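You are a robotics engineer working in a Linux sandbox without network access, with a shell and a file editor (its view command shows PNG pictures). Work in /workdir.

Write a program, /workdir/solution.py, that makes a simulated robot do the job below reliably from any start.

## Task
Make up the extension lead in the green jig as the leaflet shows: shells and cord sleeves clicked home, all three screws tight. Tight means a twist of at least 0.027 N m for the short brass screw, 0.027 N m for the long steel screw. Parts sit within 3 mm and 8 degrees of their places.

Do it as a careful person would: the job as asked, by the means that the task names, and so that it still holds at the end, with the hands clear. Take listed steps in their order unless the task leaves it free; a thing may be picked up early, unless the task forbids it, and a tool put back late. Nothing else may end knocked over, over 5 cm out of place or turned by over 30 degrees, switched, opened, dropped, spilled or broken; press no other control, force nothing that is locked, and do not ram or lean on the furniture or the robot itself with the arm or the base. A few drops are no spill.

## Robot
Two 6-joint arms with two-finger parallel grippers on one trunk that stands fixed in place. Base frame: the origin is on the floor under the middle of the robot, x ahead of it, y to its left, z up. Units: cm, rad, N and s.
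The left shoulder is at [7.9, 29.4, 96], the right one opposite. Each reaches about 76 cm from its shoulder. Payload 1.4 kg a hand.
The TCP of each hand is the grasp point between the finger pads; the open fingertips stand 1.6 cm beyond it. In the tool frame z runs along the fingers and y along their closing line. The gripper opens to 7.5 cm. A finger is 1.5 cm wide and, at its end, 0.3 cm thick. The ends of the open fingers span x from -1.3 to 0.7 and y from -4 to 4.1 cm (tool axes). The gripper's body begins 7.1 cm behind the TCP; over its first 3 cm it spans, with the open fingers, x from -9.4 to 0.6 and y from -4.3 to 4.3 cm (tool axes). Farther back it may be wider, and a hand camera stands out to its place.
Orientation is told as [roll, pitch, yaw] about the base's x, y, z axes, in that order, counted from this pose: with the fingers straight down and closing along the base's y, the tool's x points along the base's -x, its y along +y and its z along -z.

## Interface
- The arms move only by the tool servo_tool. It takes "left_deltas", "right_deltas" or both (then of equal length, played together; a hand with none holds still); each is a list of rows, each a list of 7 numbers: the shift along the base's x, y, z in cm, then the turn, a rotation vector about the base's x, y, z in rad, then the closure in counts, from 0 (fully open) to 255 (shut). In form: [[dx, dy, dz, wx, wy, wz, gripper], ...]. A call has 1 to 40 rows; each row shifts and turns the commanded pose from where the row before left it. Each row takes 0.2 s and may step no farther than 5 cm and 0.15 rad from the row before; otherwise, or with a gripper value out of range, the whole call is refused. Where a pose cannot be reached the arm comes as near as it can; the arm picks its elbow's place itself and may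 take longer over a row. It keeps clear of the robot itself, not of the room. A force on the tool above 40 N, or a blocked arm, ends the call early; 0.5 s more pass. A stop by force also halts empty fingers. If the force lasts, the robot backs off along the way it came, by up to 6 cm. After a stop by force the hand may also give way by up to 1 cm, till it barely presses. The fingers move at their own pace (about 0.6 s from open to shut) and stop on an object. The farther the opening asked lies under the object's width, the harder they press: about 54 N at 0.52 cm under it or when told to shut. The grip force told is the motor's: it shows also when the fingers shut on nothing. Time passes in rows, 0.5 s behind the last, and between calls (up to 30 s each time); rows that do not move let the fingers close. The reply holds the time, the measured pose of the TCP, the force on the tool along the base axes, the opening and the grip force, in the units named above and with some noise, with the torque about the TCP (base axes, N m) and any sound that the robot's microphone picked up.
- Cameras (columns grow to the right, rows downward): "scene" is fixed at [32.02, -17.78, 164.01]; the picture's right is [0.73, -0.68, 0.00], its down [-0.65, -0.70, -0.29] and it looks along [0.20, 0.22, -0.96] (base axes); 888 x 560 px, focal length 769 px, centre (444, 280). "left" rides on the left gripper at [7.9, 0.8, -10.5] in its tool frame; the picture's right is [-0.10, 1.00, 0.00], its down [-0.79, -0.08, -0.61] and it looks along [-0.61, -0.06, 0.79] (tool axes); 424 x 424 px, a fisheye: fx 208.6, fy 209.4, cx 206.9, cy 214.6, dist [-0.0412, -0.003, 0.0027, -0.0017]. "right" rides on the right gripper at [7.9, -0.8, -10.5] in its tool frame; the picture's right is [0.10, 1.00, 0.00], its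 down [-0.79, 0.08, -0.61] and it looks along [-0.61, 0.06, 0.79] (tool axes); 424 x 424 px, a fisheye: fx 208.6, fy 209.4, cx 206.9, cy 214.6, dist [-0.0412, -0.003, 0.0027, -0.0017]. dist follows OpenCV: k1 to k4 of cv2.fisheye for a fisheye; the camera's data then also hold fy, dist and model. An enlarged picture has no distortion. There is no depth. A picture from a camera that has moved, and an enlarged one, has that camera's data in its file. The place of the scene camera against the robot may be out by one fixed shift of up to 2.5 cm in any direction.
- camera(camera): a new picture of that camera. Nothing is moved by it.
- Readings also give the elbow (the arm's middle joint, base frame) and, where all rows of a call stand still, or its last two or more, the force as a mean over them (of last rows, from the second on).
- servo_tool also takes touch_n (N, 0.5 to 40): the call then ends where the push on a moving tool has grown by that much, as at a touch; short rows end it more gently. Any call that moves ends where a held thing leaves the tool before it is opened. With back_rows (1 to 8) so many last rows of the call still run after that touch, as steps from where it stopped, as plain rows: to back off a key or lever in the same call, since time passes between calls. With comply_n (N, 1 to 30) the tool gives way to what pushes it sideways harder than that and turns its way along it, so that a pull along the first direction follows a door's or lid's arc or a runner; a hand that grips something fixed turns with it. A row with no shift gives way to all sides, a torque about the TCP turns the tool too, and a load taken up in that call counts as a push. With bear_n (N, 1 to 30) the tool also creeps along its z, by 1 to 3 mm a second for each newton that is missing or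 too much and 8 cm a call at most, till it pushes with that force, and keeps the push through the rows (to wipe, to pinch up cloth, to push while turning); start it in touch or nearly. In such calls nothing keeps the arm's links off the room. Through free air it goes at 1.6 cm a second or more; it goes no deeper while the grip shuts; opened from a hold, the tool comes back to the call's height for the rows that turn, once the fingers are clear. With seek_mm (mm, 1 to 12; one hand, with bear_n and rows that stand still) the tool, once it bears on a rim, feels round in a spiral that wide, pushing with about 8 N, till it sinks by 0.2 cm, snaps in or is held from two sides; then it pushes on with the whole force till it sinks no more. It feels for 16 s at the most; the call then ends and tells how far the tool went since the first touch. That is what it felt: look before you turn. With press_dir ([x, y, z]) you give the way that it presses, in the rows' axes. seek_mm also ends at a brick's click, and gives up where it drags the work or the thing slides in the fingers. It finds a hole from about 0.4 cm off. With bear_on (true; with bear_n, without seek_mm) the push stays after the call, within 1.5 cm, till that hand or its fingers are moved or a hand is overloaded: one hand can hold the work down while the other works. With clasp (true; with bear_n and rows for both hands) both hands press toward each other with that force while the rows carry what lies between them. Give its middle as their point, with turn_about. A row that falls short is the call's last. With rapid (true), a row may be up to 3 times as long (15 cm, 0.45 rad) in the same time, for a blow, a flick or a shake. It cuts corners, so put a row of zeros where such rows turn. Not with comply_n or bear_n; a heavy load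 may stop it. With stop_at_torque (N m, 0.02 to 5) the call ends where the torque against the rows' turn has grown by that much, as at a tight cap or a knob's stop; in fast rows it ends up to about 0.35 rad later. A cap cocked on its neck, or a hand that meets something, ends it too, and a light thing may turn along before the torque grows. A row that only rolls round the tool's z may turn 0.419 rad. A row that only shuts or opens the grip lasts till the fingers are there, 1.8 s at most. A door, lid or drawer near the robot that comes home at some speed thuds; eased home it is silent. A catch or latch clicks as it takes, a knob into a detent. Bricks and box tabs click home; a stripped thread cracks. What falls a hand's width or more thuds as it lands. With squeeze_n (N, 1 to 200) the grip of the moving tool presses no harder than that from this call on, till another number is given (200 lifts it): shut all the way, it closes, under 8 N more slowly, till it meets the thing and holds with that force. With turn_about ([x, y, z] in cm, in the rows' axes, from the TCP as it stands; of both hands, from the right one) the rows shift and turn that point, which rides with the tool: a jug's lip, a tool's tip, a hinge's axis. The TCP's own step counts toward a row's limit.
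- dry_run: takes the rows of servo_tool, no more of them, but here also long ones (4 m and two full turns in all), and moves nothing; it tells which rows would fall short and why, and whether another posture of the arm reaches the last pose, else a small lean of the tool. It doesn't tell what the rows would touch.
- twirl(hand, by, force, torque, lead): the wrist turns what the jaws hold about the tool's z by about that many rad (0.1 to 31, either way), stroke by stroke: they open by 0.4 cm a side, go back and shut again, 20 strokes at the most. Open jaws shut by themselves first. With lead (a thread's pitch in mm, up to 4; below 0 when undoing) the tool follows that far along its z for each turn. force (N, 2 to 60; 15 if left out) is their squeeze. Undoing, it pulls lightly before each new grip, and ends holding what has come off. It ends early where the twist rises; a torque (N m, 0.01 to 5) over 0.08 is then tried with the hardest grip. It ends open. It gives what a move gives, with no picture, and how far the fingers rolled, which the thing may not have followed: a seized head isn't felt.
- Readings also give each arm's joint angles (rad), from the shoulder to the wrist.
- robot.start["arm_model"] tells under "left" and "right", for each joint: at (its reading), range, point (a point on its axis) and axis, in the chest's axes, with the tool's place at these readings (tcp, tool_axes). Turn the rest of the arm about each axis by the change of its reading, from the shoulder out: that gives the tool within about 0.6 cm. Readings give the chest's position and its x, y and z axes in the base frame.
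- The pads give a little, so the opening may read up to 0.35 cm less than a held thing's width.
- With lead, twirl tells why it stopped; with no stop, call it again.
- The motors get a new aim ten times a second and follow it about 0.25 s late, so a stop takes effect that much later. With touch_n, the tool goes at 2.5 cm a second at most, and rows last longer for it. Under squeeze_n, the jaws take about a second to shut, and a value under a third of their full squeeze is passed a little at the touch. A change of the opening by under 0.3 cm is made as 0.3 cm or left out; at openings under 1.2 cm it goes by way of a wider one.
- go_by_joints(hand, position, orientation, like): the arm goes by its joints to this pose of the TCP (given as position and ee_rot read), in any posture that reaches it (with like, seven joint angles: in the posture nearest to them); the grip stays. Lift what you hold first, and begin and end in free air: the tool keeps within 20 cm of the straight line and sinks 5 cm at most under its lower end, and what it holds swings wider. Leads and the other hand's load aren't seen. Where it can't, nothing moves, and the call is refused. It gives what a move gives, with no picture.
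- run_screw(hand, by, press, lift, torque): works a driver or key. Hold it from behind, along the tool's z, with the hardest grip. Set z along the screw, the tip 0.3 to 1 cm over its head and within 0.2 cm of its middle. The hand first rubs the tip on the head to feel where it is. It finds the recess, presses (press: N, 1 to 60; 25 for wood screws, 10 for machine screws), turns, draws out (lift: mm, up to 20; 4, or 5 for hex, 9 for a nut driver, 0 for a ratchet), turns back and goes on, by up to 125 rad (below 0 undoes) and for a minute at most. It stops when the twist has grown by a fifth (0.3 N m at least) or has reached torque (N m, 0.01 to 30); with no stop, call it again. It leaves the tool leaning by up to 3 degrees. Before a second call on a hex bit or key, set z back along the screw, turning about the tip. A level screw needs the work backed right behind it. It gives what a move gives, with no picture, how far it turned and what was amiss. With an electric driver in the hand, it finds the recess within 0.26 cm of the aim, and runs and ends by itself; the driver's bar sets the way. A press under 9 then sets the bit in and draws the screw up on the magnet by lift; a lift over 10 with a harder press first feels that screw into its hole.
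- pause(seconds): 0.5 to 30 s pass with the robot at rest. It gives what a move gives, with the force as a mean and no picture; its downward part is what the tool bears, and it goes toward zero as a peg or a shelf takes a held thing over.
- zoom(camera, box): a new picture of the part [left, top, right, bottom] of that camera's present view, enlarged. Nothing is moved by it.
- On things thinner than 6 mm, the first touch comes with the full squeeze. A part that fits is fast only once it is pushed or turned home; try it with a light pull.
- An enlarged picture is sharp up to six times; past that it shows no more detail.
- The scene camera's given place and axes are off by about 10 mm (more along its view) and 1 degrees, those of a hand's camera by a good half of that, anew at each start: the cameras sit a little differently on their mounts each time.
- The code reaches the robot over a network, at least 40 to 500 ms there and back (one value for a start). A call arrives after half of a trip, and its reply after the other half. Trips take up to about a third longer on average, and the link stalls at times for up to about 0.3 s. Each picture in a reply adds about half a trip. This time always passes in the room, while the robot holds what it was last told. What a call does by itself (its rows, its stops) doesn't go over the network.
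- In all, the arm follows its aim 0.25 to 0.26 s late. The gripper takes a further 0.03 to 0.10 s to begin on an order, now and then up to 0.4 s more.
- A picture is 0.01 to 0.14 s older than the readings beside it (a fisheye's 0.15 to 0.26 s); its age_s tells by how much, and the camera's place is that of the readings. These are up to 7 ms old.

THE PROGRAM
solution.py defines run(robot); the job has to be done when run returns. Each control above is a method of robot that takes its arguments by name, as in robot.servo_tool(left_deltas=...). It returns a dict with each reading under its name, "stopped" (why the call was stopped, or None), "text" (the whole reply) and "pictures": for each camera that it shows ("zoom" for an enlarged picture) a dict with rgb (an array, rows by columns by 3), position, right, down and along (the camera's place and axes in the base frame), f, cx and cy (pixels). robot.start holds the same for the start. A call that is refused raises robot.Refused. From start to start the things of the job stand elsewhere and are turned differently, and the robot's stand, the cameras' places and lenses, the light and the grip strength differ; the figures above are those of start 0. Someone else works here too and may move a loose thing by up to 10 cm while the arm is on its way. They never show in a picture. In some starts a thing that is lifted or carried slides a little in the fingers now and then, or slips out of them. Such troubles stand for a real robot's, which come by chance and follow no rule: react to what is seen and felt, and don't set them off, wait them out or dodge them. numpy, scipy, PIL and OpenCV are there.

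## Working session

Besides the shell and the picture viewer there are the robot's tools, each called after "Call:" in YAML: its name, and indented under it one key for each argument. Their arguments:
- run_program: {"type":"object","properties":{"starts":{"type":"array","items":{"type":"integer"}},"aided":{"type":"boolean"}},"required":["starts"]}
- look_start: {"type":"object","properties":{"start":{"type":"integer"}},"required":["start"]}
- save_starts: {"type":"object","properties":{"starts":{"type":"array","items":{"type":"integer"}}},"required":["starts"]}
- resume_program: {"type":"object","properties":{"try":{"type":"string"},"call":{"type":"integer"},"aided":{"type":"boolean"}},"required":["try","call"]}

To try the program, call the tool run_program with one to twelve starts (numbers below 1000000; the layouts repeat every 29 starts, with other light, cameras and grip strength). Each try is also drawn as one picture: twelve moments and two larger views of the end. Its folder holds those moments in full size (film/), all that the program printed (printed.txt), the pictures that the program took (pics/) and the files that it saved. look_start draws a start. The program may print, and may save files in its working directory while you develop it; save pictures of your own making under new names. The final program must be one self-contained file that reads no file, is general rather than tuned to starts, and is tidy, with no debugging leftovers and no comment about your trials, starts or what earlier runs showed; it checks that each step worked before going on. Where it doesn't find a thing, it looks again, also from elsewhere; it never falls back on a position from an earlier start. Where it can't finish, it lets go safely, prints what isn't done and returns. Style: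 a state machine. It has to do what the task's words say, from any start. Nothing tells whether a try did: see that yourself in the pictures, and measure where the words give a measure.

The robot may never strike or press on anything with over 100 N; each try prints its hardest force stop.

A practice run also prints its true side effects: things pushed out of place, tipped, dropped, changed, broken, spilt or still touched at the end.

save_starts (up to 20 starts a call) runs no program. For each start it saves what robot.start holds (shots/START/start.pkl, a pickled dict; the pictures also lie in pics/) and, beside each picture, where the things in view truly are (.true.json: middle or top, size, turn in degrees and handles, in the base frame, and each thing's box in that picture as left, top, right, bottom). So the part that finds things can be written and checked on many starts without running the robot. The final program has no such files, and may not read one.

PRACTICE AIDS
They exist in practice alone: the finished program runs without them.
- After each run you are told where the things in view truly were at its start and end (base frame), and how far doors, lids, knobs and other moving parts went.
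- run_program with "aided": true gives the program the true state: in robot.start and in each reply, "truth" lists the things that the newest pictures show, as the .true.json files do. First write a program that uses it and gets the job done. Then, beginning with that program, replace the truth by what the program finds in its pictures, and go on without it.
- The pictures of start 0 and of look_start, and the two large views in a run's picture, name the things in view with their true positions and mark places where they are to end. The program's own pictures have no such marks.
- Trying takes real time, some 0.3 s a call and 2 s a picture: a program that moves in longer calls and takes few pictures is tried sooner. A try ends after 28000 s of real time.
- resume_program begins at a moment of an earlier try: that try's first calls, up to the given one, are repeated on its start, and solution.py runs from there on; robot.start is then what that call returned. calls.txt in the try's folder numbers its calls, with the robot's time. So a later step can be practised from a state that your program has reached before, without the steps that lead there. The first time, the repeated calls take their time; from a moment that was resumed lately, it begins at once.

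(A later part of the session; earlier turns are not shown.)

```bash
cd /workdir; cat src/driving.py src/plan.py
```

```text
from detect import *

# ---------------------------------------------------------------- the screwdriver

SWING, PITCH, THREAD_TURNS, MOST_STROKES = 1.95, 0.05, 6, 26
BLADE_PRESS, TWIST_FELT = 4.0, 0.12
EASY_ELBOW, MOST_LEAN = 0.8, 0.1


class Driving(Detecting):
    def driver_hold(self, P):
        """The left hand's Hold on the screwdriver if it stood at P, or None."""
        arm, things = self.arms["left"], [b for b in self.obstacles() if b.solid is not SOLIDS["screwdriver"]]

        def judge(item):
            cost, grip = item
            room = min(gap(arm.solids(T, 4.0), things, 1) for T in (P @ grip.T, backed(P @ grip.T, HOVER)))
            return room > 0.2 and (cost + 1 - room, Hold(arm, grip, P @ grip.T, 0.1, 4.0, cost))

        options = []
        for S in spins(120):
            grip = Grip(S @ FETCHING_GRIP.T, FETCHING_GRIP.width)
            poses = [P @ grip.T, raised(P @ grip.T, 6), backed(P @ grip.T, HOVER)]
            cost = strain(arm, *poses) - 3 * min(slack(arm.joints_for(T)) for T in poses)
            options.append((cost, (cost, grip)))
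        return cheapest(options, judge)[1]

    def pass_driver(self, giver):
        """Pass the screwdriver between the fetching hand and the working hand."""
        driver = giver.held
        own, take = (FETCHING_GRIP, WORKING_GRIP) if giver.side == "left" else (WORKING_GRIP, FETCHING_GRIP)
        driver.T = driver.T @ min(spins(120), key=lambda S: np.abs(driver.T @ S @ own.T - np.eye(4)).sum())
        give = Grip(inv(driver.T), own.width)
        meetings = [self.meeting(driver, giver, give, Grip(pose(rz(np.pi + turn)) @ take.T, take.width), 0.2) for turn in (0, 0.2, -0.2)]
        if not any(meetings):
            raise Stuck("the screwdriver cannot be passed as it is held")
        self.hand_over(giver, min(filter(None, meetings), key=lambda meeting: meeting.cost), 200 if take is WORKING_GRIP else 25)

    def over_screw(self, point, lean):
        """The working hand's posture with the blade at the point, leaning toward the shoulder; or None."""
        arm = self.arms["right"]
        outward = unit((point - apply(arm.base, (6, -30, 0))) * (1, 1, 0))
        T = pose(rot(lean * np.cross(outward, UP)), point) @ WORKING_GRIP.T
        q = arm.joints_for(T)
        return None if q is None else np.r_[q[:5], SWING]

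    def lean_for(self, point):
        """The least lean at which the working arm is easy over the point; infinite if there is none."""
        for lean in np.arange(0, 0.3, 0.01):
            q = self.over_screw(point + UP, lean)
            if q is not None and q[2] > EASY_ELBOW:
                return lean
        return np.inf

    def land_blade(self, eyes, screw, axis):
        """Set the blade on the screw's head and bear on it; tells by how much the joints are led on."""
        arm = self.arms["right"]
        driver = arm.held

        def aim(height):
            return pose(rot(np.cross(arm.T[:3, 2], axis)), screw.world[:3, 3] + height * UP) @ pose(None, -driver.world[:3, 3]) @ arm.T

        arm.settle(aim(0.45), driver.T[:3, 3], within=(0.12, 0.12, 0.2), angle=0.025)
        self.sight(eyes, driver, 3.5, [screw.parent], screw.world[:3, 3] + UP)
        arm.settle(aim(0.25), driver.T[:3, 3], within=(0.06, 0.06, 0.15), angle=0.025, tries=5)
        arm.lower(aim(-0.08), driver.T[:3, 3], 0.05, 0.2)
        led = arm.give(-BLADE_PRESS * UP, driver.T[:3, 3])
        arm.lead(led, 4, 1)
        return led

    def twist_felt(self):
        """Turn on in short steps; tells whether the screw stands firm against the blade."""
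        arm = self.arms["right"]
        for _ in range(8):
            before = arm.q[5]
            arm.roll(-0.03, rest=2)
            self.note("twist", arm.q[5] - before, arm.torque[2], np.degrees(inverse("right", arm.command)[5] - arm.q[5]))
            if arm.torque[2] > TWIST_FELT:
                return True
        return False

    def tighten(self, screw, lean=None):
        """Run the screw down stroke by stroke till it stands firm."""
        arm, start = self.arms["right"], screw.T
        point = screw.world[:3, 3]
        q = self.over_screw(point + 1.2 * UP, min(self.lean_for(point), MOST_LEAN) if lean is None else lean)
        if slack(q) < 0:
            raise Stuck("the screw is out of reach")
        self.go(arm, arm.pose_at(q))
        sweep = [arm.pose_at(np.r_[q[:5], roll]) for roll in np.linspace(-SWING, SWING, 9)]
        eyes = [arm] + [self.other(arm)] * self.post_spotter(arm, point, sweep[-1], sweep=sweep)
        self.sight(eyes, arm.held, 8, [screw.parent], point + 4 * UP, search=True)
        turns, axis, firm = 0.0, sweep[-1][:3, 2], False
        for _ in range(MOST_STROKES):
            led = self.land_blade(eyes, screw, axis)
            off = arm.held.world[:3, 3] - screw.world[:3, 3]
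            self.note("landed", off, arm.force)
            if np.linalg.norm(off[:2]) < 0.2:
                before = arm.q[5]
                stopped = arm.roll(-SWING - before, 0.14 if turns < THREAD_TURNS - 1.5 else 0.07, stop_at_torque=0.1)
                turns += (before - arm.q[5]) / (2 * np.pi)
                screw.T = raised(start, -PITCH * min(turns, THREAD_TURNS))
                self.note("stroke", turns, arm.q[5], arm.held.world[:3, 3] - screw.world[:3, 3], arm.force, arm.torque)
                if stopped:
                    arm.lead(led, 4, 1)
                    firm = self.twist_felt()
                    arm.roll(0.02)
            arm.lead(-led, 3, 0)
            arm.rise(0.8, arm.held.T[:3, 3])
            self.jog_jig(0.03)
            if firm:
                return True
            arm.roll(SWING - arm.q[5], stop_at_torque=0.1)
        return False
from passing import *

# ---------------------------------------------------------------- choosing grips and ways

MAP_CORNER, MAP_CELL = np.array([-60.0, -22.0]), 0.2
PASS_COST, STAGE_COST = 0.8, 1.6


class Goal:
    """The seats of a part on another body, the height above them at which it enters, and those at which it may be let go."""

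    def __init__(self, onto, seats, mouth, drops):
        self.onto, self.seats, self.mouth, self.drops = onto, seats, mouth, np.arange(drops[0], drops[1] + 0.01, 0.1)


def reach(arm, P, grip):
    """What a grip on a part at P costs at the least."""
    return np.inf if grip.T[:3, 2] @ P[2, :3] > -0.4 else strain(arm, P @ grip.T, raised(P @ grip.T, HOVER))


class Planner(Passing):
    def heights(self, *but):
        """A function that tells the height of the highest known thing at each point."""
        grid = np.full((220, 500), TABLE_Z, np.float32)
        pieces = [apply(b.world, piece) for b in self.obstacles(self.room, *but) for piece in b.solid.pieces]
        for corners in sorted(pieces, key=lambda c: c[:, 2].max()):
            outline = cv2.convexHull(np.round((corners[:, :2] - MAP_CORNER) / MAP_CELL).astype(np.int32))
            cv2.fillConvexPoly(grid, outline, float(corners[:, 2].max()))

        def height(points):
            cells = np.clip(np.round((np.asarray(points)[..., :2] - MAP_CORNER) / MAP_CELL).astype(int), 0, (499, 219))
            return grid[cells[..., 1], cells[..., 0]]
        return height

    def stages(self, part, R):
        """Poses, each with a cost, in which the part could lie, resting like that, free and level on the board or the jig."""
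        height, rest = self.heights(part), lying(part.kind, R)
        half = apply(rest, part.solid.corners).max(0)[:2]
        grid = np.array(list(product(*(np.linspace(-1, 1, int(4 * h) + 8) for h in half), [0])))
        spots = np.array(list(product(np.arange(-29, 4.1, 0.5), np.arange(-9, 6.1, 0.5), [0])))
        spots[:, 2] = height(spots)
        spots = spots[(np.abs(spots[:, 2]) < 0.1) | (np.abs(spots[:, 2] - JIG_SEAT) < 0.1)]

        def levels(size, yaw):
            return height(spots[:, None] + (grid * np.r_[size, 0]) @ rz(yaw).T) - spots[:, 2:]

        poses = []
        for yaw in np.radians(np.arange(0, 180, 30)):
            around = [levels(half + margin, yaw) for margin in (0.3, 0.7, 1.1, 1.5)]
            room = sum((level.max(1) < 0.05) * (0.5 + 0.5 * (level.min(1) > -0.05)) for level in around)
            room *= np.abs(levels(np.maximum(0.7 * half, np.minimum(half + 0.6, 1.2)), yaw)).max(1) < 0.05
            cost, taken = 0.3 * (4 - room) + 0.2 * (spots[:, 2] < 1), []
            for k in np.argsort(cost)[:np.count_nonzero(room)]:
                if room[k] and len(taken) < 5 and all(np.linalg.norm(spots[k] - spot) > 6 for spot in taken):
                    taken.append(spots[k])
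                    poses += [(cost[k], pose(rz(yaw + turn), spots[k]) @ rest) for turn in (0, np.pi)]
        return poses


class Route:
    """Finds the cheapest way for a part to its goal: with one grip, from hand to hand, or by laying it down between."""

    def __init__(self, cell, part, goal):
        self.cell, self.part, self.goal = cell, part, goal
        self.pairs = list(product(cell.arms.values(), GRIPS[part.kind]))
        self.finish, self.passing, self.least, self.stages = map(cache, (self.finish, self.passing, self.least, self.stages))

    def least(self, arm, grip):
        return min(reach(arm, self.goal.onto.world @ seat, grip) for seat in self.goal.seats)

    def bound(self, arm, grip):
        return min(self.least(arm, grip), PASS_COST + 0.5)

    def finish(self, arm, grip):
        """The cost, and the Hold and the seat, for seating the part with this grip."""
        def judge(seat):
            hold = self.cell.hold(arm, self.part, self.goal.onto.world @ seat, grip, self.goal.drops)
            return hold and (hold.cost, (hold, seat))

        return cheapest([(reach(arm, self.goal.onto.world @ seat, grip), seat) for seat in self.goal.seats], judge)

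    def passing(self, giver, give, need=0.4):
        """The cost and the Meeting for passing the part to a grip with which the other hand can seat it."""
        taker = self.cell.other(giver)

        def judge(item):
            grip, S = item
            cost = PASS_COST + grip.cost + self.finish(taker, grip)[0]
            meeting = cost < np.inf and self.cell.meeting(self.part, giver, give, Grip(S @ grip.T, grip.width), need)
            return meeting and (cost + meeting.cost, meeting)

        options = [(PASS_COST + 0.5 + grip.cost + self.least(taker, grip) + 0.5 * abs((S @ grip.T)[:3, 2] @ give.T[:3, 2]), (grip, S))
                   for grip, S in product(GRIPS[self.part.kind], likenesses(self.part.kind))]
        return cheapest(options, judge)

    def onward(self, arm, grip):
        cost = self.finish(arm, grip)[0]
        return cost if cost < PASS_COST + 1 else min(cost, self.passing(arm, grip)[0])

    def taking(self, P):
        """The cost and the Hold for taking the part at P, so that it need not be laid down again."""
        def judge(pair):
            hold = self.cell.hold(pair[0], self.part, P, pair[1], PICK_DROPS)
            return hold and (hold.cost + pair[1].cost + self.onward(*pair), hold)

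        options = [(grip.cost + reach(arm, P, grip), (arm, grip)) for arm, grip in self.pairs]
        return cheapest([(cost + self.bound(*pair), pair) for cost, pair in options if cost < np.inf], judge)

    def stages(self, k):
        """Places where the part could lie in its k-th way, each with a lower bound of what it costs from there."""
        found = []
        for cost, P in self.cell.stages(self.part, rests(self.part.kind)[k]):
            options = [(grip.cost + reach(arm, P, grip), (arm, grip)) for arm, grip in self.pairs if grip.cost < 1.2]
            options = [(own + self.bound(*pair), (own, pair)) for own, pair in options if own < np.inf]
            found.append((cost, cheapest(options, lambda item: (item[0] + self.onward(*item[1]), item))[0], P))
        return found

    def laying(self, arm, grip, limit=np.inf):
        """The cost, and the Hold and the part's pose, for laying it down from this grip where it can be taken better."""
        def judge(item):
            cost, P, S = item
            hold = self.cell.hold(arm, self.part, P @ S, grip, np.arange(0, 0.7, 0.1))
            return hold and (STAGE_COST + cost + hold.cost + self.taking(P)[0], (hold, P @ S))

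        options = []
        for k, R in enumerate(rests(self.part.kind)):
            S = min(likenesses(self.part.kind), key=lambda S: (R @ S[:3, :3] @ grip.T[:3, 2])[2])
            if (R @ S[:3, :3] @ grip.T[:3, 2])[2] < -0.5:
                options += [(STAGE_COST + cost + ahead + reach(arm, P @ S, grip), (cost, P, S)) for cost, ahead, P in self.stages(k)]
        return cheapest(options, judge, limit, 3)

    def first_hold(self):
        """The cost, and the Hold with which to take the part where it lies (or None)."""
        P = self.part.world
        cost, best = self.taking(P)
        if cost > STAGE_COST + 0.8:
            for arm in self.cell.arms.values():
                options = sorted(((grip.cost + reach(arm, P, grip), grip) for grip in GRIPS[self.part.kind]), key=lambda o: o[0])
                holds = filter(None, (self.cell.hold(arm, self.part, P, grip, PICK_DROPS) for bound, grip in options if bound < np.inf))
                for hold in islice(holds, 3):
                    own = hold.cost + hold.grip.cost
                    cost, best = min((cost, best), (own + self.laying(arm, hold.grip, cost - own)[0], hold), key=lambda o: o[0])
        self.cell.note("route", self.part.kind, cost)
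        return cost, best

    def next_step(self, arm):
        """What to do with the held part: ("SEAT", (Hold, seat)), ("PASS", Meeting) or ("LAY", (Hold, pose))."""
        present, meant = arm.present_grip(), arm.meant_grip
        near = np.linalg.norm(twist(inv(meant.T) @ present.T) * (1, 1, 1, 2, 2, 2)) < 0.25
        for grip in [meant, present][::1 if near else -1]:
            steps = [("SEAT", *self.finish(arm, grip))]
            if steps[0][1] > PASS_COST + 1.5:
                steps.append(("PASS", *self.passing(arm, grip, 0.4 if grip is meant else 0.15)))
                steps.append(("LAY", *self.laying(arm, grip, min(step[1] for step in steps) - 0.7)))
            name, cost, how = min(steps, key=lambda step: step[1])
            self.cell.note("step", name, cost, near)
            if cost < np.inf:
                return name, how
        raise Stuck("the %s cannot be taken on as it is held" % self.part.kind)
```

```bash
cd /workdir; cat src/cell.py src/search.py
```

```text
from grips import *

# ---------------------------------------------------------------- the work place as the robot knows it

HOMES = {
    "cream lower shell": shift(-20.5, 7.2, 0.6), "white lower shell": shift(-11.5, 7.0, 0.6),
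    "white upper shell": shift(-11.5, 0.8, 0.6), "black sleeve": shift(14.8, -2.6, 1.05),
    "white sleeve": shift(14.8, 3.2, 1.05), "screwdriver": shift(*DRIVER_STAND[:2], 0.0),
}
ROOM = Solid([], plain=[box(-70, 60, -30, 12.5, -8, TABLE_Z), box(-70, 60, 12.5, 40, -8, 11)])
ROOM.outline = ROOM.outline[np.abs(ROOM.outline[:, 1] - 12.5) < 0.01]
JIG_SLAB = Solid([], plain=[box(-7.5, 7.5, -6.2, 6.2, 0, JIG_SEAT)])
UP = np.array([0, 0, 1.0])


class Part(Body):
    def __init__(self, kind, T):
        super().__init__(T, SOLIDS[kind])
        self.kind = kind


def cheapest(options, judge, limit=np.inf, patience=12):
    """Judge the (lower bound, item) options in their order, till none is likely to beat the best (cost, result) or the limit."""
    best, idle = (np.inf, None), 0
    for bound, item in sorted(options, key=lambda option: option[0]):
        if bound >= min(best[0], limit) - 0.15 or idle > patience:
            break
        result = judge(item)
        if result and result[0] < best[0]:
            best, idle = result, 0
        elif result and best[1] is not None:
            idle += 1
    return best


def gap(movers, things, reach=0.5):
    """The least distance, up to the reach, between solids at given poses and the things."""
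    least = reach
    for thing in things:
        back, B = inv(thing.world), thing.solid
        for T, A in movers:
            T = back @ T
            middle, half = T[:3, :3] @ A.middle + T[:3, 3], np.abs(T[:3, :3]) @ (A.high - A.middle) + least
            low, high = middle - half, middle + half
            if (low < B.high).all() and (high > B.low).all():
                least = B.nearest(apply(T, A.outline), least)
                least = A.nearest(apply(inv(T), B.outline[((B.outline > low) & (B.outline < high)).all(1)]), least)
                if least < 0:
                    return least
    return least


def jig_guess(shot):
    """The pose that the jig has if it is the largest green patch, level and facing the robot; or None."""
    r, g, b = np.moveaxis(shot.image, 2, 0)
    mask = ((g > 1.12 * r + 2) & (g > 0.88 * b) & (g < 170)).astype(np.uint8)
    mask = cv2.morphologyEx(mask, cv2.MORPH_OPEN, np.ones((5, 5), np.uint8))
    outlines = cv2.findContours(mask, cv2.RETR_EXTERNAL, cv2.CHAIN_APPROX_NONE)[0]
    if not outlines:
        return None
    rays, eye = shot.rays(max(outlines, key=cv2.contourArea)[:, 0]), shot.camera.world[:3, 3]
    if len(rays) < 50 or rays[:, 2].max() > -0.05:
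        return None
    middle, (a, b), angle = cv2.minAreaRect((100 * rays[:, :2] / -rays[:, 2:]).astype(np.float32))
    drop = 100 * (15.0 + 12.4) / (a + b)
    yaw = wrap(np.radians(angle + (90 if a < b else 0)) + np.pi / 2, np.pi) - np.pi / 2
    return pose(rz(yaw), np.r_[eye[:2] + np.array(middle) * drop / 100, eye[2] - drop - JIG_TOP])


class Cell:
    """The arms and all known bodies; every pose is told in the board's frame."""

    def __init__(self, robot):
        self.robot = robot
        self.arms = {side: Arm(robot, side) for side in SIDES}
        self.board, self.jig = Part("board", np.eye(4)), Part("jig", np.eye(4))
        self.room, self.jig_slab = Body(np.eye(4), ROOM), Body(np.eye(4), JIG_SLAB, self.jig)
        self.parts = []

    def other(self, arm):
        return self.arms["left" if arm.side == "right" else "right"]

    @property
    def things(self):
        return [self.board, self.jig] + self.parts

    @property
    def screens(self):
        return self.things + [body for arm in self.arms.values() for body in arm.bodies]

    def obstacles(self, *but):
        """All that stands or lies about, but these."""
        carried = [arm.held for arm in self.arms.values()]
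        return [b for b in self.things + [self.room, self.jig_slab] if b not in but and b not in carried]

    def note(self, *what):
        """A hook for following the program's work."""

    # ---- looking

    def calibrate_camera(self, arm):
        """Find the camera's true place on the hand from its view of the fingers at three openings."""
        views = []
        for opening in (4.0, 1.2, OPEN):
            arm.grip(opening)
            shot = arm.picture(apply(arm.T, (0, 0, 0.3)), 3.0 + opening / 4)
            fingers = [Body(f.T, f.solid, arm.hand) for f in arm.fingers]
            views.append((shot, fingers, fingers))
        arm.camera.T = arm.told_mount
        arm.camera.doubt((0.4, 0.4, 0.8, 0.009, 0.009, 0.009), anew=True)
        fit = Fit(views, [arm.camera]).search(8).keep()
        self.note("camera", arm, fit)
        return fit.share() > 0.48

    def find_board(self, arm):
        """Find the jig and the board from where the arm is, and place the arm's base by them."""
        guess = jig_guess(arm.picture(apply(arm.camera.world, (0, -6, 20)), 15))
        if guess is not None:
            guess = jig_guess(arm.picture(guess[:3, 3], 14))
        if guess is None:
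            return False
        shot, seen, held = arm.picture(apply(guess, (-6, 0, 0)), 22), [self.board, self.jig], arm.T
        arm.hand.T = inv(guess) @ held
        arm.hand.doubt((1.0, 1.0, 1.5, 0.05, 0.05, 0.05), np.eye(4), anew=True)
        arm.hand.doubt((0, 0, 2.0, 0, 0, 0), arm.camera.world)
        fit = Fit([(shot, seen, seen + arm.bodies)], [arm.hand]).search(10)
        self.note("board", arm, fit)
        seen_at, base = arm.T, arm.T @ inv(held)
        found = fit.share() > 0.48 and base[2, 2] > 0.985
        if found:
            upright = rz(np.arctan2(base[1, 0], base[0, 0]))
            arm.base = pose(upright, -upright @ inv(base)[:3, 3])
            arm.P[:6, :6] = np.diag([3.0, 3.0, 3.0, 0.008, 0.008, 0.1]) ** 2
        arm.predict()
        if found:
            fit = Fit([(shot, seen, seen + arm.bodies)], [arm.hand])
            fit.set(np.linalg.solve(fit.roots[0], twist(inv(arm.T) @ seen_at)))
            fit.solve((2.5, 1.6, 1.0)).keep()
            arm.learn()
            bare = shot.project(np.array(list(product(np.arange(-26, 14, 0.5), (-9.8, -9.3), [0]))))
            arm.wood = np.median(chroma(shot.sample(bare[shot.inside(bare)][None])[0]), axis=0)
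        return found

    def fit(self, shots, free=(), search=False):
        """Place the hands and the free bodies by the (arm, picture) pairs; with search, the first of those may be far off."""
        known = [b for b in self.things if b in free or np.trace(b.cov) < 0.1]
        hands = [arm.hand for arm in self.arms.values()] + [shot.camera for _, shot in shots] + [self.jig] * (self.jig not in free)

        def views(but=()):
            return [(shot, [b for b in known + self.other(arm).fingers if not set(but) & set(b.line())], self.screens) for arm, shot in shots]

        fit = Fit(views(), list(free) + hands)
        if not search:
            fit.solve((6, 4, 2.5, 1.6, 1.0))
        if search or fit.share() < 0.48:
            fit.undo()
            Fit(views(free[:1]), list(free[1:]) + hands).search()
            for body in free[:1]:
                seen = [b for b in self.screens if body in b.line() and b.solid.points.size]
                Fit([(shot, seen, self.screens) for _, shot in shots], [body]).search()
            fit.adopt().solve((2.5, 1.6, 1.0))
        self.note("look", shots[0][0], fit)
        return fit

    def accept(self, fit):
        fit.keep()
        for arm in self.arms.values():
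            arm.learn()

    def look(self, arm, point, radius, free=(), search=False):
        """Take a picture, and place the hand and the free bodies by it if it shows them well enough."""
        for _ in range(2):
            fit = self.fit([(arm, arm.picture(point, radius))], free, search)
            if fit.share() > 0.42:
                self.accept(fit)
                return True
            fit.undo()
        return False

    def jog_jig(self, spread=0.05):
        """Allow for the loose jig having slid."""
        self.jig.doubt((spread, spread, 0, 0, 0, 0.1 * spread))

    def find_jig(self, arm):
        cov = self.jig.cov
        self.jog_jig(0.9)
        if not self.look(arm, self.jig.middle, 12, [self.jig], True):
            self.jig.cov = cov

    def calibrate_fingers(self, arm):
        """Let the other hand's camera see the fingertips over the jig, to tell how far ahead of their own camera they are."""
        point = np.array([-2.0, -2.6, 4.0])
        poses = [pose(rz(yaw) @ ry(-pitch) @ DOWN, point + (0, 0, TIP_Z)) for pitch in (0.1, 0.4, 0.7) for yaw in (1.57, 1.0, 2.1)]
        T = next(T for T in poses if slack(arm.joints_for(T)) > 0.2)
        arm.grip(2.5)
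        self.go(arm, T)
        self.look(arm, point - (0, 0, 2), 7)
        if self.post_spotter(arm, point, T):
            jaw = Body(np.eye(4), None, arm.hand).doubt((0.03, 0.03, 0.2, 0, 0, 0), arm.camera.world)
            for finger in arm.fingers:
                finger.parent = jaw
            fit = self.fit([(each, each.picture(point - (0, 0, 1), 5)) for each in (self.other(arm), arm)], [jaw], True)
            for finger in arm.fingers:
                finger.parent = arm.hand
            if min(fit.share(finger) for finger in arm.fingers) > 0.3:
                self.accept(fit)
                arm.move_fingers(jaw.T)
            else:
                fit.undo()

    # ---- moving about

    def lifted(self, arm, q, height):
        """A posture with the hand that much higher, drawn in toward the shoulder where it must be."""
        T = raised(forward(arm.side, q), height)
        inward = -rz(q[0])[:, 0]
        for pull in np.arange(0, 12, 0.5):
            higher = inverse(arm.side, shift(*pull * inward) @ T)
            if higher is not None and higher[2] > min(q[2], 0.5):
                return np.clip(higher, Q_LOW + 0.01, Q_HIGH - 0.01)
        return q

    def travel(self, arm, q):
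        """Take the arm to a posture, over whatever stands between."""
        other = self.other(arm)
        things = self.obstacles() + other.bodies + [other.held] * (other.held is not None)

        def room(posture):
            return gap(arm.solids(arm.pose_at(posture), loaded=True), things, 1.5)

        def clear(path):
            for a, b in zip(path[:-1], path[1:]):
                count = int(np.abs(b - a) @ (45, 45, 30, 24, 17, 9) / 1.5) + 1
                for posture in np.linspace(a, b, count + 1)[1:]:
                    tip = arm.pose_at(posture)[:3, 3]
                    need = min(1.5, *(free + 0.35 * np.linalg.norm(tip - end) for free, end in ends))
                    if room(posture) < need - 0.15:
                        return False
            return True

        ends = [(room(posture), arm.pose_at(posture)[:3, 3]) for posture in (arm.q, q)]
        low = min(end[2] for _, end in ends)
        for height in (0, 2, 4.5, 8, 13, 18):
            vias = [self.lifted(arm, posture, low + height - end[2]) if low + height > end[2] else posture
                    for posture, (_, end) in zip((arm.q, q), ends)]
            if clear([arm.q] + vias + [q]):
                break
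        self.note("travel", arm.side, height, q)
        if arm.follow(vias + [q]):
            raise Stuck("the %s arm was stopped on its way" % arm.side)

    def park(self, arm):
        if np.abs(arm.q - PARKED).max() > 0.1:
            self.travel(arm, PARKED)

    def apart(self, arm, q):
        """How far the middle of the arm's links is from the other arm's, in that posture."""
        other = self.other(arm)
        return np.linalg.norm(arm.links(q)[:, None] - other.links(other.q), axis=2).min()

    def go(self, arm, T):
        """Take the hand to a pose, with the other arm out of the way."""
        q, other = arm.joints_for(T), self.other(arm)
        if slack(q) < 0:
            raise Stuck("out of the %s arm's reach" % arm.side)
        way = np.linspace(arm.q, q, 10)
        if any(self.apart(arm, p) < 15 or gap(arm.solids(arm.pose_at(p), loaded=True), other.bodies, 4) < 4 for p in way):
            self.park(other)
        self.travel(arm, q)

    def vantages(self, arm, point, distances, above=0.32):
        """Poses of the hand from which its camera sees the point clear of the fingers, each with the ray."""
        aim = unit(arm.camera.T[:3, :3] @ (0, -above, 1))
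        for heading, tilt, distance in product(np.radians(np.arange(0, 360, 20)), np.radians([8, 20, 32, 44, 56, 68]), distances):
            R = rz(heading) @ ry(np.arctan2(-aim[0], aim[2]) - tilt) @ DOWN
            T = pose(R, point - distance * R @ aim - R @ arm.camera.T[:3, 3])
            q = arm.joints_for(T)
            if slack(q) > 0.08 and q[2] > 0.65:
                yield T, q, R @ aim

    def visible(self, eye, points, solids, grow=0.1):
        """The share of the points that none of the (pose, solid) pairs hides."""
        hidden = [solid.hides(apply(inv(T), eye), apply(inv(T), points), grow) for T, solid in solids]
        return 1 - np.any(hidden, axis=0).mean() if hidden else 1.0

    def vantage(self, arm, point, distance, unlike=(), above=0.32, points=None):
        """The cost and pose of a hand that sees the point, or the points, from that far and from other sides than these rays."""
        if points is None:
            points = point + box(-1, 1, -1, 1, 0, 0)
            screens = [b for b in self.parts if b.kind == "screwdriver" and np.linalg.norm(b.middle - point) > 1]
        else:
            screens = self.obstacles(self.room, self.jig_slab)

        def judge(item):
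            cost, T = item
            seen = self.visible((T @ arm.camera.T)[:3, 3], points, [(b.world, b.solid) for b in screens], 0)
            return gap(arm.solids(T, loaded=True), self.obstacles(), 1.5) >= 1.5 and (cost + 3 * (1 - seen), T)

        options = [(np.arccos(-ray[2]) ** 2 + 3 * sum(np.exp((ray @ seen - 1) / 0.12) for seen in unlike)
                    + 0.08 * np.abs(q - arm.q).sum(), T) for T, q, ray in self.vantages(arm, point, [distance], above)]
        return cheapest([(option[0], option) for option in options], judge, patience=30)

    def post_spotter(self, arm, point, T, points=None, sweep=()):
        """Bring the other hand to see the point across the view that this hand has from T, clear of the sweep's poses too."""
        other = self.other(arm)
        if other.held is not None:
            return False
        own = unit(point - (T @ arm.camera.T)[:3, 3])
        points = point + box(-0.6, 0.6, -0.6, 0.6, -0.3, -0.1) if points is None else points
        working = [Body(*pair) for pair in arm.solids(T) + arm.solids(raised(T, 3))]
        swept = [Body(*pair) for each in sweep for pair in arm.solids(each)]
        tall = [(b.world, b.solid) for b in self.parts if b.kind == "screwdriver" and b is not arm.held]
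        links = arm.links(arm.joints_for(T))
        options = list(self.vantages(other, point, (20, 26, 33, 40)))
        here = apply(inv(other.camera.world), point)
        if np.linalg.norm(unit(here)[:2] - (0, -0.3)) < 0.3 and here[2] < 36:
            options.append((other.T, other.q, unit(point - other.camera.world[:3, 3])))

        def judge(option):
            cost, pose_, q = option
            if np.linalg.norm(other.links(q)[:, None] - links, axis=2).min() < 16:
                return None
            solids = other.solids(pose_, OPEN)
            if gap(solids, self.obstacles(), 2) < 2 or gap(solids, working, 4.5) < 4.5 or gap(solids, swept, 2.5) < 2.5:
                return None
            return cost + 1.5 * (1 - self.visible((pose_ @ other.camera.T)[:3, 3], points, arm.solids(T) + solids[:2] + tall)), q

        costs = [1.5 * (ray @ own) ** 2 + 0.02 * np.linalg.norm(point - (pose_ @ other.camera.T)[:3, 3]) + 0.3 * (q is not other.q)
                 for pose_, q, ray in options]
        cost, q = cheapest([(c, (c, pose_, q)) for c, (pose_, q, _) in zip(costs, options)], judge)
        self.note("spotter", cost)
        if cost > 2.5:
            return False
        if other.opening < OPEN:
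            other.grip(OPEN)
        if q is not other.q:
            self.travel(other, q)
        return True
from cell import *

# ---------------------------------------------------------------- getting to know the work place

SEEKING = ((0.55, 0.5, 1.3, 1.1), (0.3, 0.5, 1.3, 1.1), (0.8, 0.5, 1.3, 1.1), (0.55, 0.2, 1.4, 1.1), (0.55, 0.7, 1.0, 1.0),
           (0.1, 0.3, 1.3, 1.0), (0.9, 0.3, 1.3, 1.0))
TILE, TILE_RADIUS = 8.0, 7.3
TILES = np.array([(x, y, 0) for x in np.arange(-52, 29, TILE) for y in np.arange(-10, 15, TILE)])


class Finder(Cell):
    def register(self, arm):
        """Calibrate the hand's camera and find the board with it."""
        if not any(self.calibrate_camera(arm) for _ in range(2)):
            arm.camera.T = arm.told_mount
            arm.camera.doubt((0.3, 0.3, 0.5, 0.008, 0.008, 0.008), anew=True)
        for turn, *rest in SEEKING:
            arm.follow([np.array([-SIDES[arm.side] * turn - 0.1 * (arm.side == "left"), *rest, 0, 0])])
            if self.find_board(arm):
                return
        raise Stuck("the %s camera does not find the jig" % arm.side)

    def learn_arm(self, arm, points):
        """Look at places on the board from several sides, so that the filter learns the arm's offsets."""
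        rays = []
        for point in np.array(points, float):
            far = not rays
            _, T = self.vantage(arm, point, 26 if far else 21, rays)
            if T is not None:
                self.go(arm, T)
                rays.append(unit(point - arm.camera.world[:3, 3]))
                self.look(arm, point, 13 if far else 9, search=True)

    def still(self, arm, point, radius):
        """A picture that keeps its place when the hand moves on, with what of the hands could stand in its way."""
        shot = arm.picture(point, radius)
        shot.camera.attach(None)
        shot.camera.doubt((0.06, 0.06, 0.08, 0.002, 0.002, 0.002))
        shot.wood = arm.wood
        shot.hands = [Body(b.world, b.solid) for each in self.arms.values() for b in each.bodies if b is not arm.housing]
        return shot

    def scan(self, tiles):
        """A picture from above of each of these places."""
        shots, left = [], list(tiles)
        while left:
            first = min(left, key=lambda tile: tile[0])
            middle = np.mean([tile for tile in left if np.abs(tile - first).max() < 2.1 * TILE and tile[0] < first[0] + 1.1 * TILE], axis=0)
            views = [(*self.vantage(arm, point, distance, above=0.5), arm) for arm in self.arms.values() if arm.held is None
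                     for point, distance in ((middle, 29), (first, 24))]
            views = [(cost + k % 2, T, arm) for k, (cost, T, arm) in enumerate(views) if T is not None]
            if not views:
                left = [tile for tile in left if tile is not first]
                continue
            _, T, arm = min(views, key=lambda view: view[0])
            arm.grip(OPEN)
            self.go(arm, T)
            self.look(arm, np.clip(middle, (-27, -4, 0), (27, 4, 0)), 14)
            eye, rest = arm.camera.world[:3, 3], []
            hands = [(b.world, b.solid) for b in arm.fingers + self.other(arm).bodies]
            for tile in left:
                p = unit(apply(inv(arm.camera.world), tile))
                good = p[2] > 0.78 and unit(eye - tile)[2] > 0.8 and self.visible(eye, tile + box(-4.5, 4.5, -4.5, 4.5, 0, 0), hands) == 1
                if good or tile is first:
                    shots.append((tile, self.still(arm, tile, TILE_RADIUS)))
                else:
                    rest.append(tile)
            left = rest
        return shots
```

```bash
cd /workdir; cat src/parts.py src/grips.py src/hand.py
```

```text
from fit import *

# ---------------------------------------------------------------- the things of the job
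# Board and jig axes: x toward the cord ends, y away from the robot, z up from the board's top.


def mirrored(*pieces):
    return [p * (1, s, 1) for p in pieces for s in (1, -1)]


def rounded(x0, x1, y0, y1, z0, z1, k):
    return np.vstack([box(x0, x1, y0 + k, y1 - k, z0 + k, z1 - k), box(x0 + k, x1 - k, y0, y1, z0 + k, z1 - k),
                      box(x0 + k, x1 - k, y0 + k, y1 - k, z0, z1)])


def wire(points, radius):
    pieces, a = [], np.arange(12) * np.pi / 6
    for p, q in zip(np.array(points[:-1]), np.array(points[1:])):
        t = unit(np.r_[q - p, 0])
        rim = radius * (np.outer(np.cos(a), (-t[1], t[0], 0)) + np.outer(np.sin(a), (0, 0, 1)))
        pieces.append(np.vstack([np.r_[p, 0] - 0.02 * t + rim, np.r_[q, 0] + 0.02 * t + rim]))
    return pieces


JIG_TOP, JIG_SEAT, BLOCK_Y, PLUG_X, PLUG_Y = 1.4, 1.55, -2.6, 2.2, 3.2
BLOCK_SEAM, PLUG_SEAM = 0.9, 0.7
BLOCK_SCREWS, PLUG_SCREW, RAIL_X, POLE_Y = (-1.9, 0.9), -0.46, -0.5, 0.95
DRIVER_STAND = np.array([-28.8, 6.3, 4.25])
TABLE_Z, TABLE_EDGE = -1.0, -12.7


def jig_pieces():
    def pin(x, y, top):
        return lathe([(JIG_TOP - 0.05, 0.197), (top - 0.31, 0.197), (top, 0.065)], x, y, 16)
    pieces = [rounded(-7.5, 7.5, -6.2, 6.2, 0.2, JIG_TOP, 0.11), box(-1.29, -0.95, 1.91, 4.49, 1.3, 1.9)]
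    for s in (1, -1):
        pieces += [pin(x, BLOCK_Y + s * y, 2.8) for x, y in ((4.1, 2.1), (-4.1, 2.1), (5.05, 1.2), (-5.05, 1.2))]
        pieces += [pin(x, PLUG_Y + s * y, 2.6) for x, y in ((0.65, 1.65), (3.65, 1.2), (4.3, 0.75))]
    return pieces


def board_pieces():
    pieces = [box(-31.95, 37.95, -10.68, 10.65, TABLE_Z, 0),
              lathe([(-0.05, 1.4), (DRIVER_STAND[2], 1.4)], *DRIVER_STAND[:2], 24),
              box(-13.4, -13.0, -0.7, 2.3, -0.05, 0.6), box(-10.2, -9.8, -0.7, 2.3, -0.05, 0.6),
              box(-13.4, -9.5, 6.1, 7.9, -0.05, 0.6), box(-24.35, -16.65, 5.8, 8.6, -0.05, 0.6)]
    pieces += [lathe([(-0.05, 0.7), (0.9, 0.7)], -28.8, y, 16) for y in (-1.0, -4.5, -8.0)]
    for y in (-5.0, -8.5):
        for x in (-23.3, -17.7):
            pieces += [box(x - 0.4, x + 0.4, y - 0.59, y + 0.59, -0.05, 0.75)]
            pieces += [box(x - 0.4, x + 0.4, y + s * 0.29, y + s * 0.59, 0.7, 1.05) for s in (1, -1)]
    for y in (-4.5, -8.0):
        pieces += [box(-12.8, -12.4, y - 0.39, y + 0.39, -0.05, 1.05), box(-10.9, -10.1, y - 0.39, y + 0.39, -0.05, 0.75)]
    for y in (3.2, -2.6):
        pieces += [box(14.8, 16.6, y - 0.5, y + 0.5, -0.05, 0.6), box(13.75, 14.15, y - 0.25, y + 0.25, -0.05, 0.95)]
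    return pieces


def block_lower():
    h = BLOCK_SEAM
    pieces = [box(-4.79, 4.79, -1.83, 1.83, 0, 0.2), box(-4.79, -4.6, -1.83, 1.83, 0, h), box(4.09, 4.79, -1.83, 1.83, 0, 0.69)]
    pieces += mirrored(box(-4.79, 4.79, 1.63, 1.83, 0, h), box(4.09, 4.79, 0.3, 1.83, 0, h))
    pieces += [lathe([(0.15, 0.38), (0.89, 0.38)], x, 0, 16) for x in BLOCK_SCREWS]
    tab = ((0.28, 0.15), (0.43, 0.15), (0.43, 0.73), (0.4, 0.73), (0.28, 0.52))
    stop = ((3.75, 0.15), (3.93, 0.15), (3.93, 0.54), (3.88, 0.54), (3.75, 0.41))
    for s in (1, -1):
        pieces += mirrored(*[np.array([(x + d, POLE_Y + s * y, z) for d in (-0.3, 0.3) for y, z in tab]) for x in (-2.9, 1.9)])
        pieces += mirrored(np.array([(RAIL_X + s * x, POLE_Y + d, z) for d in (-0.25, 0.25) for x, z in stop]))
    return Solid(pieces, 0.1, [ring(x, 0, 0.89, 0.23, 12) for x in BLOCK_SCREWS])


def block_upper():
    a, b, h, k = 4.8, 1.85, 1.13, 0.11
    body = np.vstack([box(-a, a, k - b, b - k, 0, h - k), box(k - a, a - k, -b, b, 0, h - k), box(k - a, a - k, k - b, b - k, 0, h)])
    holes = [ring(x, 0, h, 0.32, 16) for x in BLOCK_SCREWS]
    holes += [ring(RAIL_X + x, y, h, 0.246, 16) for x in (-2.8, 0, 2.8) for y in (POLE_Y, -POLE_Y)]
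    return Solid([body], 0.1, holes)


PLUG_OUTLINE = ((-1.85, 1.43), (-1.68, 1.43), (-1.5, 1.37), (0.14, 1.37), (0.49, 1.28), (0.84, 0.98), (1.15, 0.86),
                (1.45, 0.86), (1.73, 0.96), (1.85, 0.96))


def plug_slab(height):
    return [prism([(x, s * y) for x, y in PLUG_OUTLINE[a:b] for s in (1, -1)], 0, height)
            for a, b in ((0, 3), (2, 6), (5, 7), (6, 8), (7, 10))]


def plug_lower():
    h = 0.68
    pieces = plug_slab(0.15)
    for (x0, y0), (x1, y1) in zip(PLUG_OUTLINE[:-1], PLUG_OUTLINE[1:]):
        pieces += mirrored(prism([(x0, y0), (x1, y1), (x1, y1 - 0.14), (x0, y0 - 0.14)], 0, h))
    pieces += [box(-1.85, -1.66, -0.74, 0.74, 0, h), box(-1.85, -1.66, -1.35, 1.35, 0, 0.49), box(1.16, 1.52, -0.8, 0.8, 0, 0.5),
               box(1.67, 1.85, -0.88, 0.88, 0, 0.5), lathe([(0.05, 0.38), (h, 0.38)], PLUG_SCREW, 0, 16)]
    pieces += mirrored(box(-1.85, -1.66, 1.17, 1.38, 0, h), box(-1.75, -0.76, 0.56, 0.66, 0, h), box(-0.75, -0.67, 0.65, 1.3, 0, 0.48),
                       box(1.16, 1.52, 0.3, 0.8, 0, h), box(1.67, 1.85, 0.3, 0.88, 0, h))
    return Solid(pieces, 0.07, [ring(PLUG_SCREW, 0, h, 0.16, 12)])


def sleeve(bends, end):
    lead = [(-1.05, 0.1)] + bends
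    return Solid([rounded(0, 1.8, -0.44, 0.44, -0.45, 0.45, 0.04), box(-1.07, 0.1, -0.25, 0.25, -0.1, 0.14)]
                 + mirrored(*wire(lead, 0.1), *wire([bends[-1], (end, POLE_Y)], 0.06)), 0.07)


def prong():
    pin = lathe([(-1.35, 0.1), (-1.2, 0.2), (0.68, 0.2)], 0.15, 0, 16)[:, ::-1]
    foot = np.vstack([box(0.63, 1.35, -0.25, 0.25, -0.25, -0.02), box(0.7, 1.28, -0.18, 0.18, -0.35, -0.02)])
    return Solid([pin, box(0.63, 0.97, -0.24, 0.24, -0.05, 0.35), foot], 0.05)


def rail():
    strip = np.vstack([box(-3.7, 3.7, -0.24, 0.24, -0.43, -0.27), box(-3.6, 3.6, -0.14, 0.14, -0.55, -0.27)])
    clips = mirrored(*[box(x - 0.4, x + 0.4, 0.16, 0.21, -0.3, 0.56) for x in (-2.8, 0, 2.8)])
    return Solid([strip, box(-3.18, 3.18, -0.03, 0.03, -0.3, 0.33)] + clips, 0.08)


def screw(length):
    """Its origin is the top of the head, and z points from the tip to the head."""
    return Solid([lathe([(-0.255, 0.272), (0, 0.272)], sides=16),
                  lathe([(-length, 0.04), (0.17 - length, 0.145), (-0.1, 0.145)], sides=12)], 0.04)


def driver():
    """Its origin is the middle of the blade's edge."""
    return Solid([lathe([(0.9, 0.19), (6.4, 0.19)], sides=12), lathe([(6.18, 0.8), (6.4, 1.02), (7.42, 0.82)], sides=24),
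                  lathe([(7.42, 0.82), (8.27, 1.03), (13.0, 1.04), (13.4, 0.62)], sides=24)], 0.15,
                 plain=[lathe([(0, 0.15), (1.0, 0.19)], sides=8)])


SOLIDS = {
    "jig": Solid(jig_pieces(), 0.12),
    "board": Solid(board_pieces(), 0.12, [ring(-28.8, y, 0.9, 0.19, 12) for y in (-1.0, -4.5, -8.0)]),
    "cream lower shell": block_lower(),
    "cream upper shell": block_upper(),
    "white lower shell": plug_lower(),
    "white upper shell": Solid(plug_slab(0.66), 0.07, [ring(PLUG_SCREW, 0, 0.68, 0.295, 16)]),
    "black sleeve": sleeve([(-1.24, 0.25), (-1.38, 0.86), (-1.53, POLE_Y), (-1.7, POLE_Y)], -2.11),
    "white sleeve": sleeve([(-1.36, 0.24), (-1.94, 0.82), (-2.29, POLE_Y), (-2.73, POLE_Y)], -3.13),
    "prong": prong(),
    "rail": rail(),
    "steel screw": screw(1.8),
    "brass screw": screw(1.4),
    "screwdriver": driver(),
}
SIDE, OVER = rx(np.pi / 2), rx(np.pi)
RESTS = {
    "prong": (ry(-0.16), SIDE, SIDE.T, OVER), "rail": (np.eye(3), SIDE, OVER), "cream upper shell": (np.eye(3), OVER),
    "steel screw": (ry(0.085 - np.pi / 2),), "brass screw": (ry(0.115 - np.pi / 2),),
}


def rests(kind):
    """The turns in which a part can lie on a level place."""
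    return RESTS.get(kind, (np.eye(3),))


def lying(kind, R):
    """The pose of a part, turned like that, that lies on a level place with its middle over the origin."""
    solid = SOLIDS[kind]
    return pose(R, -np.r_[(R @ solid.middle)[:2], (solid.corners @ R[2]).min()])


def spins(count):
    return [pose(rz(2 * np.pi * k / count)) for k in range(count)]


def likenesses(kind):
    """The turns that leave a part as it was."""
    return spins(2 if kind == "rail" else 8 if "screw" in kind and kind != "screwdriver" else 1)
from arm import *

# ---------------------------------------------------------------- ways to hold each part

FINGER_OUTLINE = np.array([(EDGE_X, -1.0), (EDGE_X, 1.46), (0.54, TIP_Z), (-0.45, TIP_Z), (-0.95, 1.08)])
PITCHES, STEEP = np.radians([0, -12, 12, -24, 24, -34, 34]), np.radians([-24, -32, -40, -46])


def pad_point(pitch, depth):
    """The middle of the finger's pad (tool axes) at that height over the finger's lowest corner."""
    down, side = np.array([-np.sin(pitch), np.cos(pitch)]), np.array([np.cos(pitch), np.sin(pitch)])
    rim = np.vstack([np.linspace(a, b, 40) for a, b in zip(FINGER_OUTLINE[:-1], FINGER_OUTLINE[1:])])
    level = (rim @ down).max() - depth
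    under = rim[rim @ down >= level] @ side
    x, z = level * down + (under.min() + under.max()) / 2 * side
    return np.array([x, 0, z])


def pinches(middles, half, across, downs, depth, cost=0.0, pitches=PITCHES, rolls=(0,), flips=(1, -1)):
    """Grips on a block-shaped place of a part; the fingers reach that deep past the face they come in by."""
    axes = {"x": np.eye(3)[0], "y": np.eye(3)[1], "z": np.eye(3)[2]}
    width = 2 * np.dot(half, axes[across])
    for middle, name, flip, roll, pitch in product(middles, downs.split(), flips, np.radians(rolls), pitches):
        y, z = flip * axes[across], axes[name[1]] * (1 if name[0] == "+" else -1)
        reach = max(depth, 0.3 + width / 2 * abs(np.sin(roll))) if roll else depth
        point = middle + z * (0.55 * reach - abs(np.dot(half, z)))
        R = np.c_[np.cross(y, z), y, z] @ rx(roll) @ ry(pitch)
        yield Grip(pose(R, point - R @ pad_point(pitch, 0.45 * reach)), width, cost + 1.5 * (pitch - 0.1) ** 2 + 9 * abs(roll))


def shell_grips(xs, half, depth):
    middles = [(x, 0, half[2]) for x in xs]
    return [*pinches(middles, half, "y", "-z", depth, rolls=(0, -4, 4, -8, 8, -13, 13)), *pinches(middles, half, "y", "+z", depth, 0.5),
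            *pinches(middles, half, "z", "-y +y", 0.9, 0.5)]


def screw_grips(length):
    head, half, wide = [(0, 0, -0.13)], (0.27, 0.27, 0.13), np.radians([0, -12, 12, -24, 24, -36, 34, -48])
    return [*pinches(head, half, "y", "-z", 0.42, 0, wide, flips=(1,)), *pinches([(0, 0, -0.17)], half, "y", "-x", 0.46, 0, np.radians([-36, -42])),
            *pinches([(0, 0, 0.35 - length)], (0.145, 0.145, 0.4), "y", "-x", 0.26), *pinches(head, half, "y", "-x", 0.46, 0.5)]


def prong_grips():
    pin, block = [(-0.35, 0, 0.15), (-0.6, 0, 0.15)], [(1.0, 0, 0.0)]
    return [*pinches(pin, (0.6, 0.2, 0.2), "y", "-z +z", 0.34), *pinches(block, (0.35, 0.25, 0.35), "y", "-z +z", 0.52, 0.3),
            *pinches(block, (0.35, 0.25, 0.35), "z", "-y +y", 0.38, 0.3), *pinches(pin, (0.6, 0.2, 0.2), "z", "-y +y", 0.34, 0.4)]


def rail_grips():
    clips, half = [(x, 0, 0.0) for x in (0, -2.8, 2.8)], (0.4, 0.21, 0.555)
    grips = [*pinches(clips, half, "y", "-z +z", 0.4), *pinches(clips, half, "z", "-y +y", 0.33)]
    for grip in grips:
        grip.cost += 0.15 * abs(grip.T[0, 3])
    return grips


def sleeve_grips():
    half = (0.6, 0.44, 0.45)
    return [*pinches([(0.55, 0, 0)], half, "y", "-z", 0.62), *pinches([(0.9, 0, 0)], half, "y", "-z", 0.62, 0.6),
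            *pinches([(1.25, 0, 0)], half, "y", "+z", 0.62, 0.5),
            *pinches([(1.25, 0, 0)], half, "z", "-y +y", 0.62, 0.5)]


GRIPS = {
    "cream lower shell": [*shell_grips((0, -2.4, 2.4), (0.6, 1.83, 0.45), 0.62),
                          *pinches([(x, 0, 0.45) for x in BLOCK_SCREWS], (0.38, 0.38, 0.45), "x", "-z", 0.5, 0.5, STEEP)],
    "cream upper shell": shell_grips((0, -2.4, 2.4), (0.6, 1.85, 0.565), 0.75),
    "white lower shell": [*shell_grips((-0.55, -0.25), (0.6, 1.37, 0.34), 0.48),
                          *pinches([(PLUG_SCREW, 0, 0.34)], (0.38, 0.38, 0.34), "x", "-z", 0.38, 0.5, STEEP)],
    "white upper shell": shell_grips((-0.55, -0.25), (0.6, 1.37, 0.34), 0.5),
    "black sleeve": sleeve_grips(), "white sleeve": sleeve_grips(), "prong": prong_grips(), "rail": rail_grips(),
    "steel screw": screw_grips(1.8), "brass screw": screw_grips(1.4),
}

# The screwdriver is fetched by its neck from the side, and worked on the roll joint's axis, deep between the fingers.
SIDEWAYS = ry(-1.22) @ DOWN @ rz(np.pi)
FETCHING_GRIP = Grip(pose(SIDEWAYS, (0, 0, 7.4) - SIDEWAYS @ (-0.1, 0, 0.8)), 1.9)
WORKING_GRIP = Grip(pose(DOWN, (0, 0, 13.4) - DOWN @ (-TCP_OFFSET, 0, -5.4)), 1.66)
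from parts import *

# ---------------------------------------------------------------- the hand, in tool axes

TIP_Z, EDGE_X, OPEN = 1.6, 0.7, 7.5


def finger_pieces():
    """The finger on the +y side, with the inner face of its tip at y = 0."""
    def section(z, back, outer):
        inner = 0.046 * (TIP_Z - z)
        return [(EDGE_X, inner + 0.05, z), (EDGE_X - 0.05, inner, z), (EDGE_X, outer - 0.05, z), (EDGE_X - 0.05, outer, z),
                (back, inner, z), (back, outer * (1 if z > 0 else 0.85), z)]
    end = [(x, y, TIP_Z) for x in (0.54, -0.45) for y in (0.025, 0.277)]
    levels = [section(*s) for s in ((1.46, -0.6, 0.327), (-1.16, -3.05, 0.79), (-3.1, -4.68, 1.6), (-4.6, -6.85, 2.23), (-5.9, -9.6, 2.4))]
    return [np.array(end + levels[0] + levels[1])] + [np.array(a + b) for a, b in zip(levels[1:-1], levels[2:])]


def finger(sign):
    pieces = [p * (1, sign, 1) for p in finger_pieces()]
    solid = Solid(pieces[:2], 0.12, plain=pieces[2:] + [box(-9.6, 0.8, 0, sign * 2.4, -7.1, -5.3)])
    solid.sharp[:], solid.halo = False, 0.04
    return solid


def palm(side):
    y = 0.8 * SIDES[side]
    return Solid([], plain=[box(-9.6, 0.8, -4.3, 4.3, -9.0, -6.2), lathe([(-26, 3.0), (-9, 3.0)], -TCP_OFFSET, 0, 8),
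                            box(-9.4, -7, -1.5, 1.5, -11, -9), box(-2, 8.5, y - 0.5, y + 0.5, -12.7, -11.7)])


def camera_mount(side):
    s = SIDES[side]
    return camera_pose(dict(position=(7.9, 0.8 * s, -10.5), right=(-0.1 * s, 1, 0), down=(-0.79, -0.08 * s, -0.61),
                            along=(-0.61, -0.06 * s, 0.79)))


FINGERS = {sign: finger(sign) for sign in (1, -1)}
CAMERA_HOUSING = Solid([], plain=[box(-1.2, 1.2, -1.2, 1.2, -2.6, -0.2)])
```

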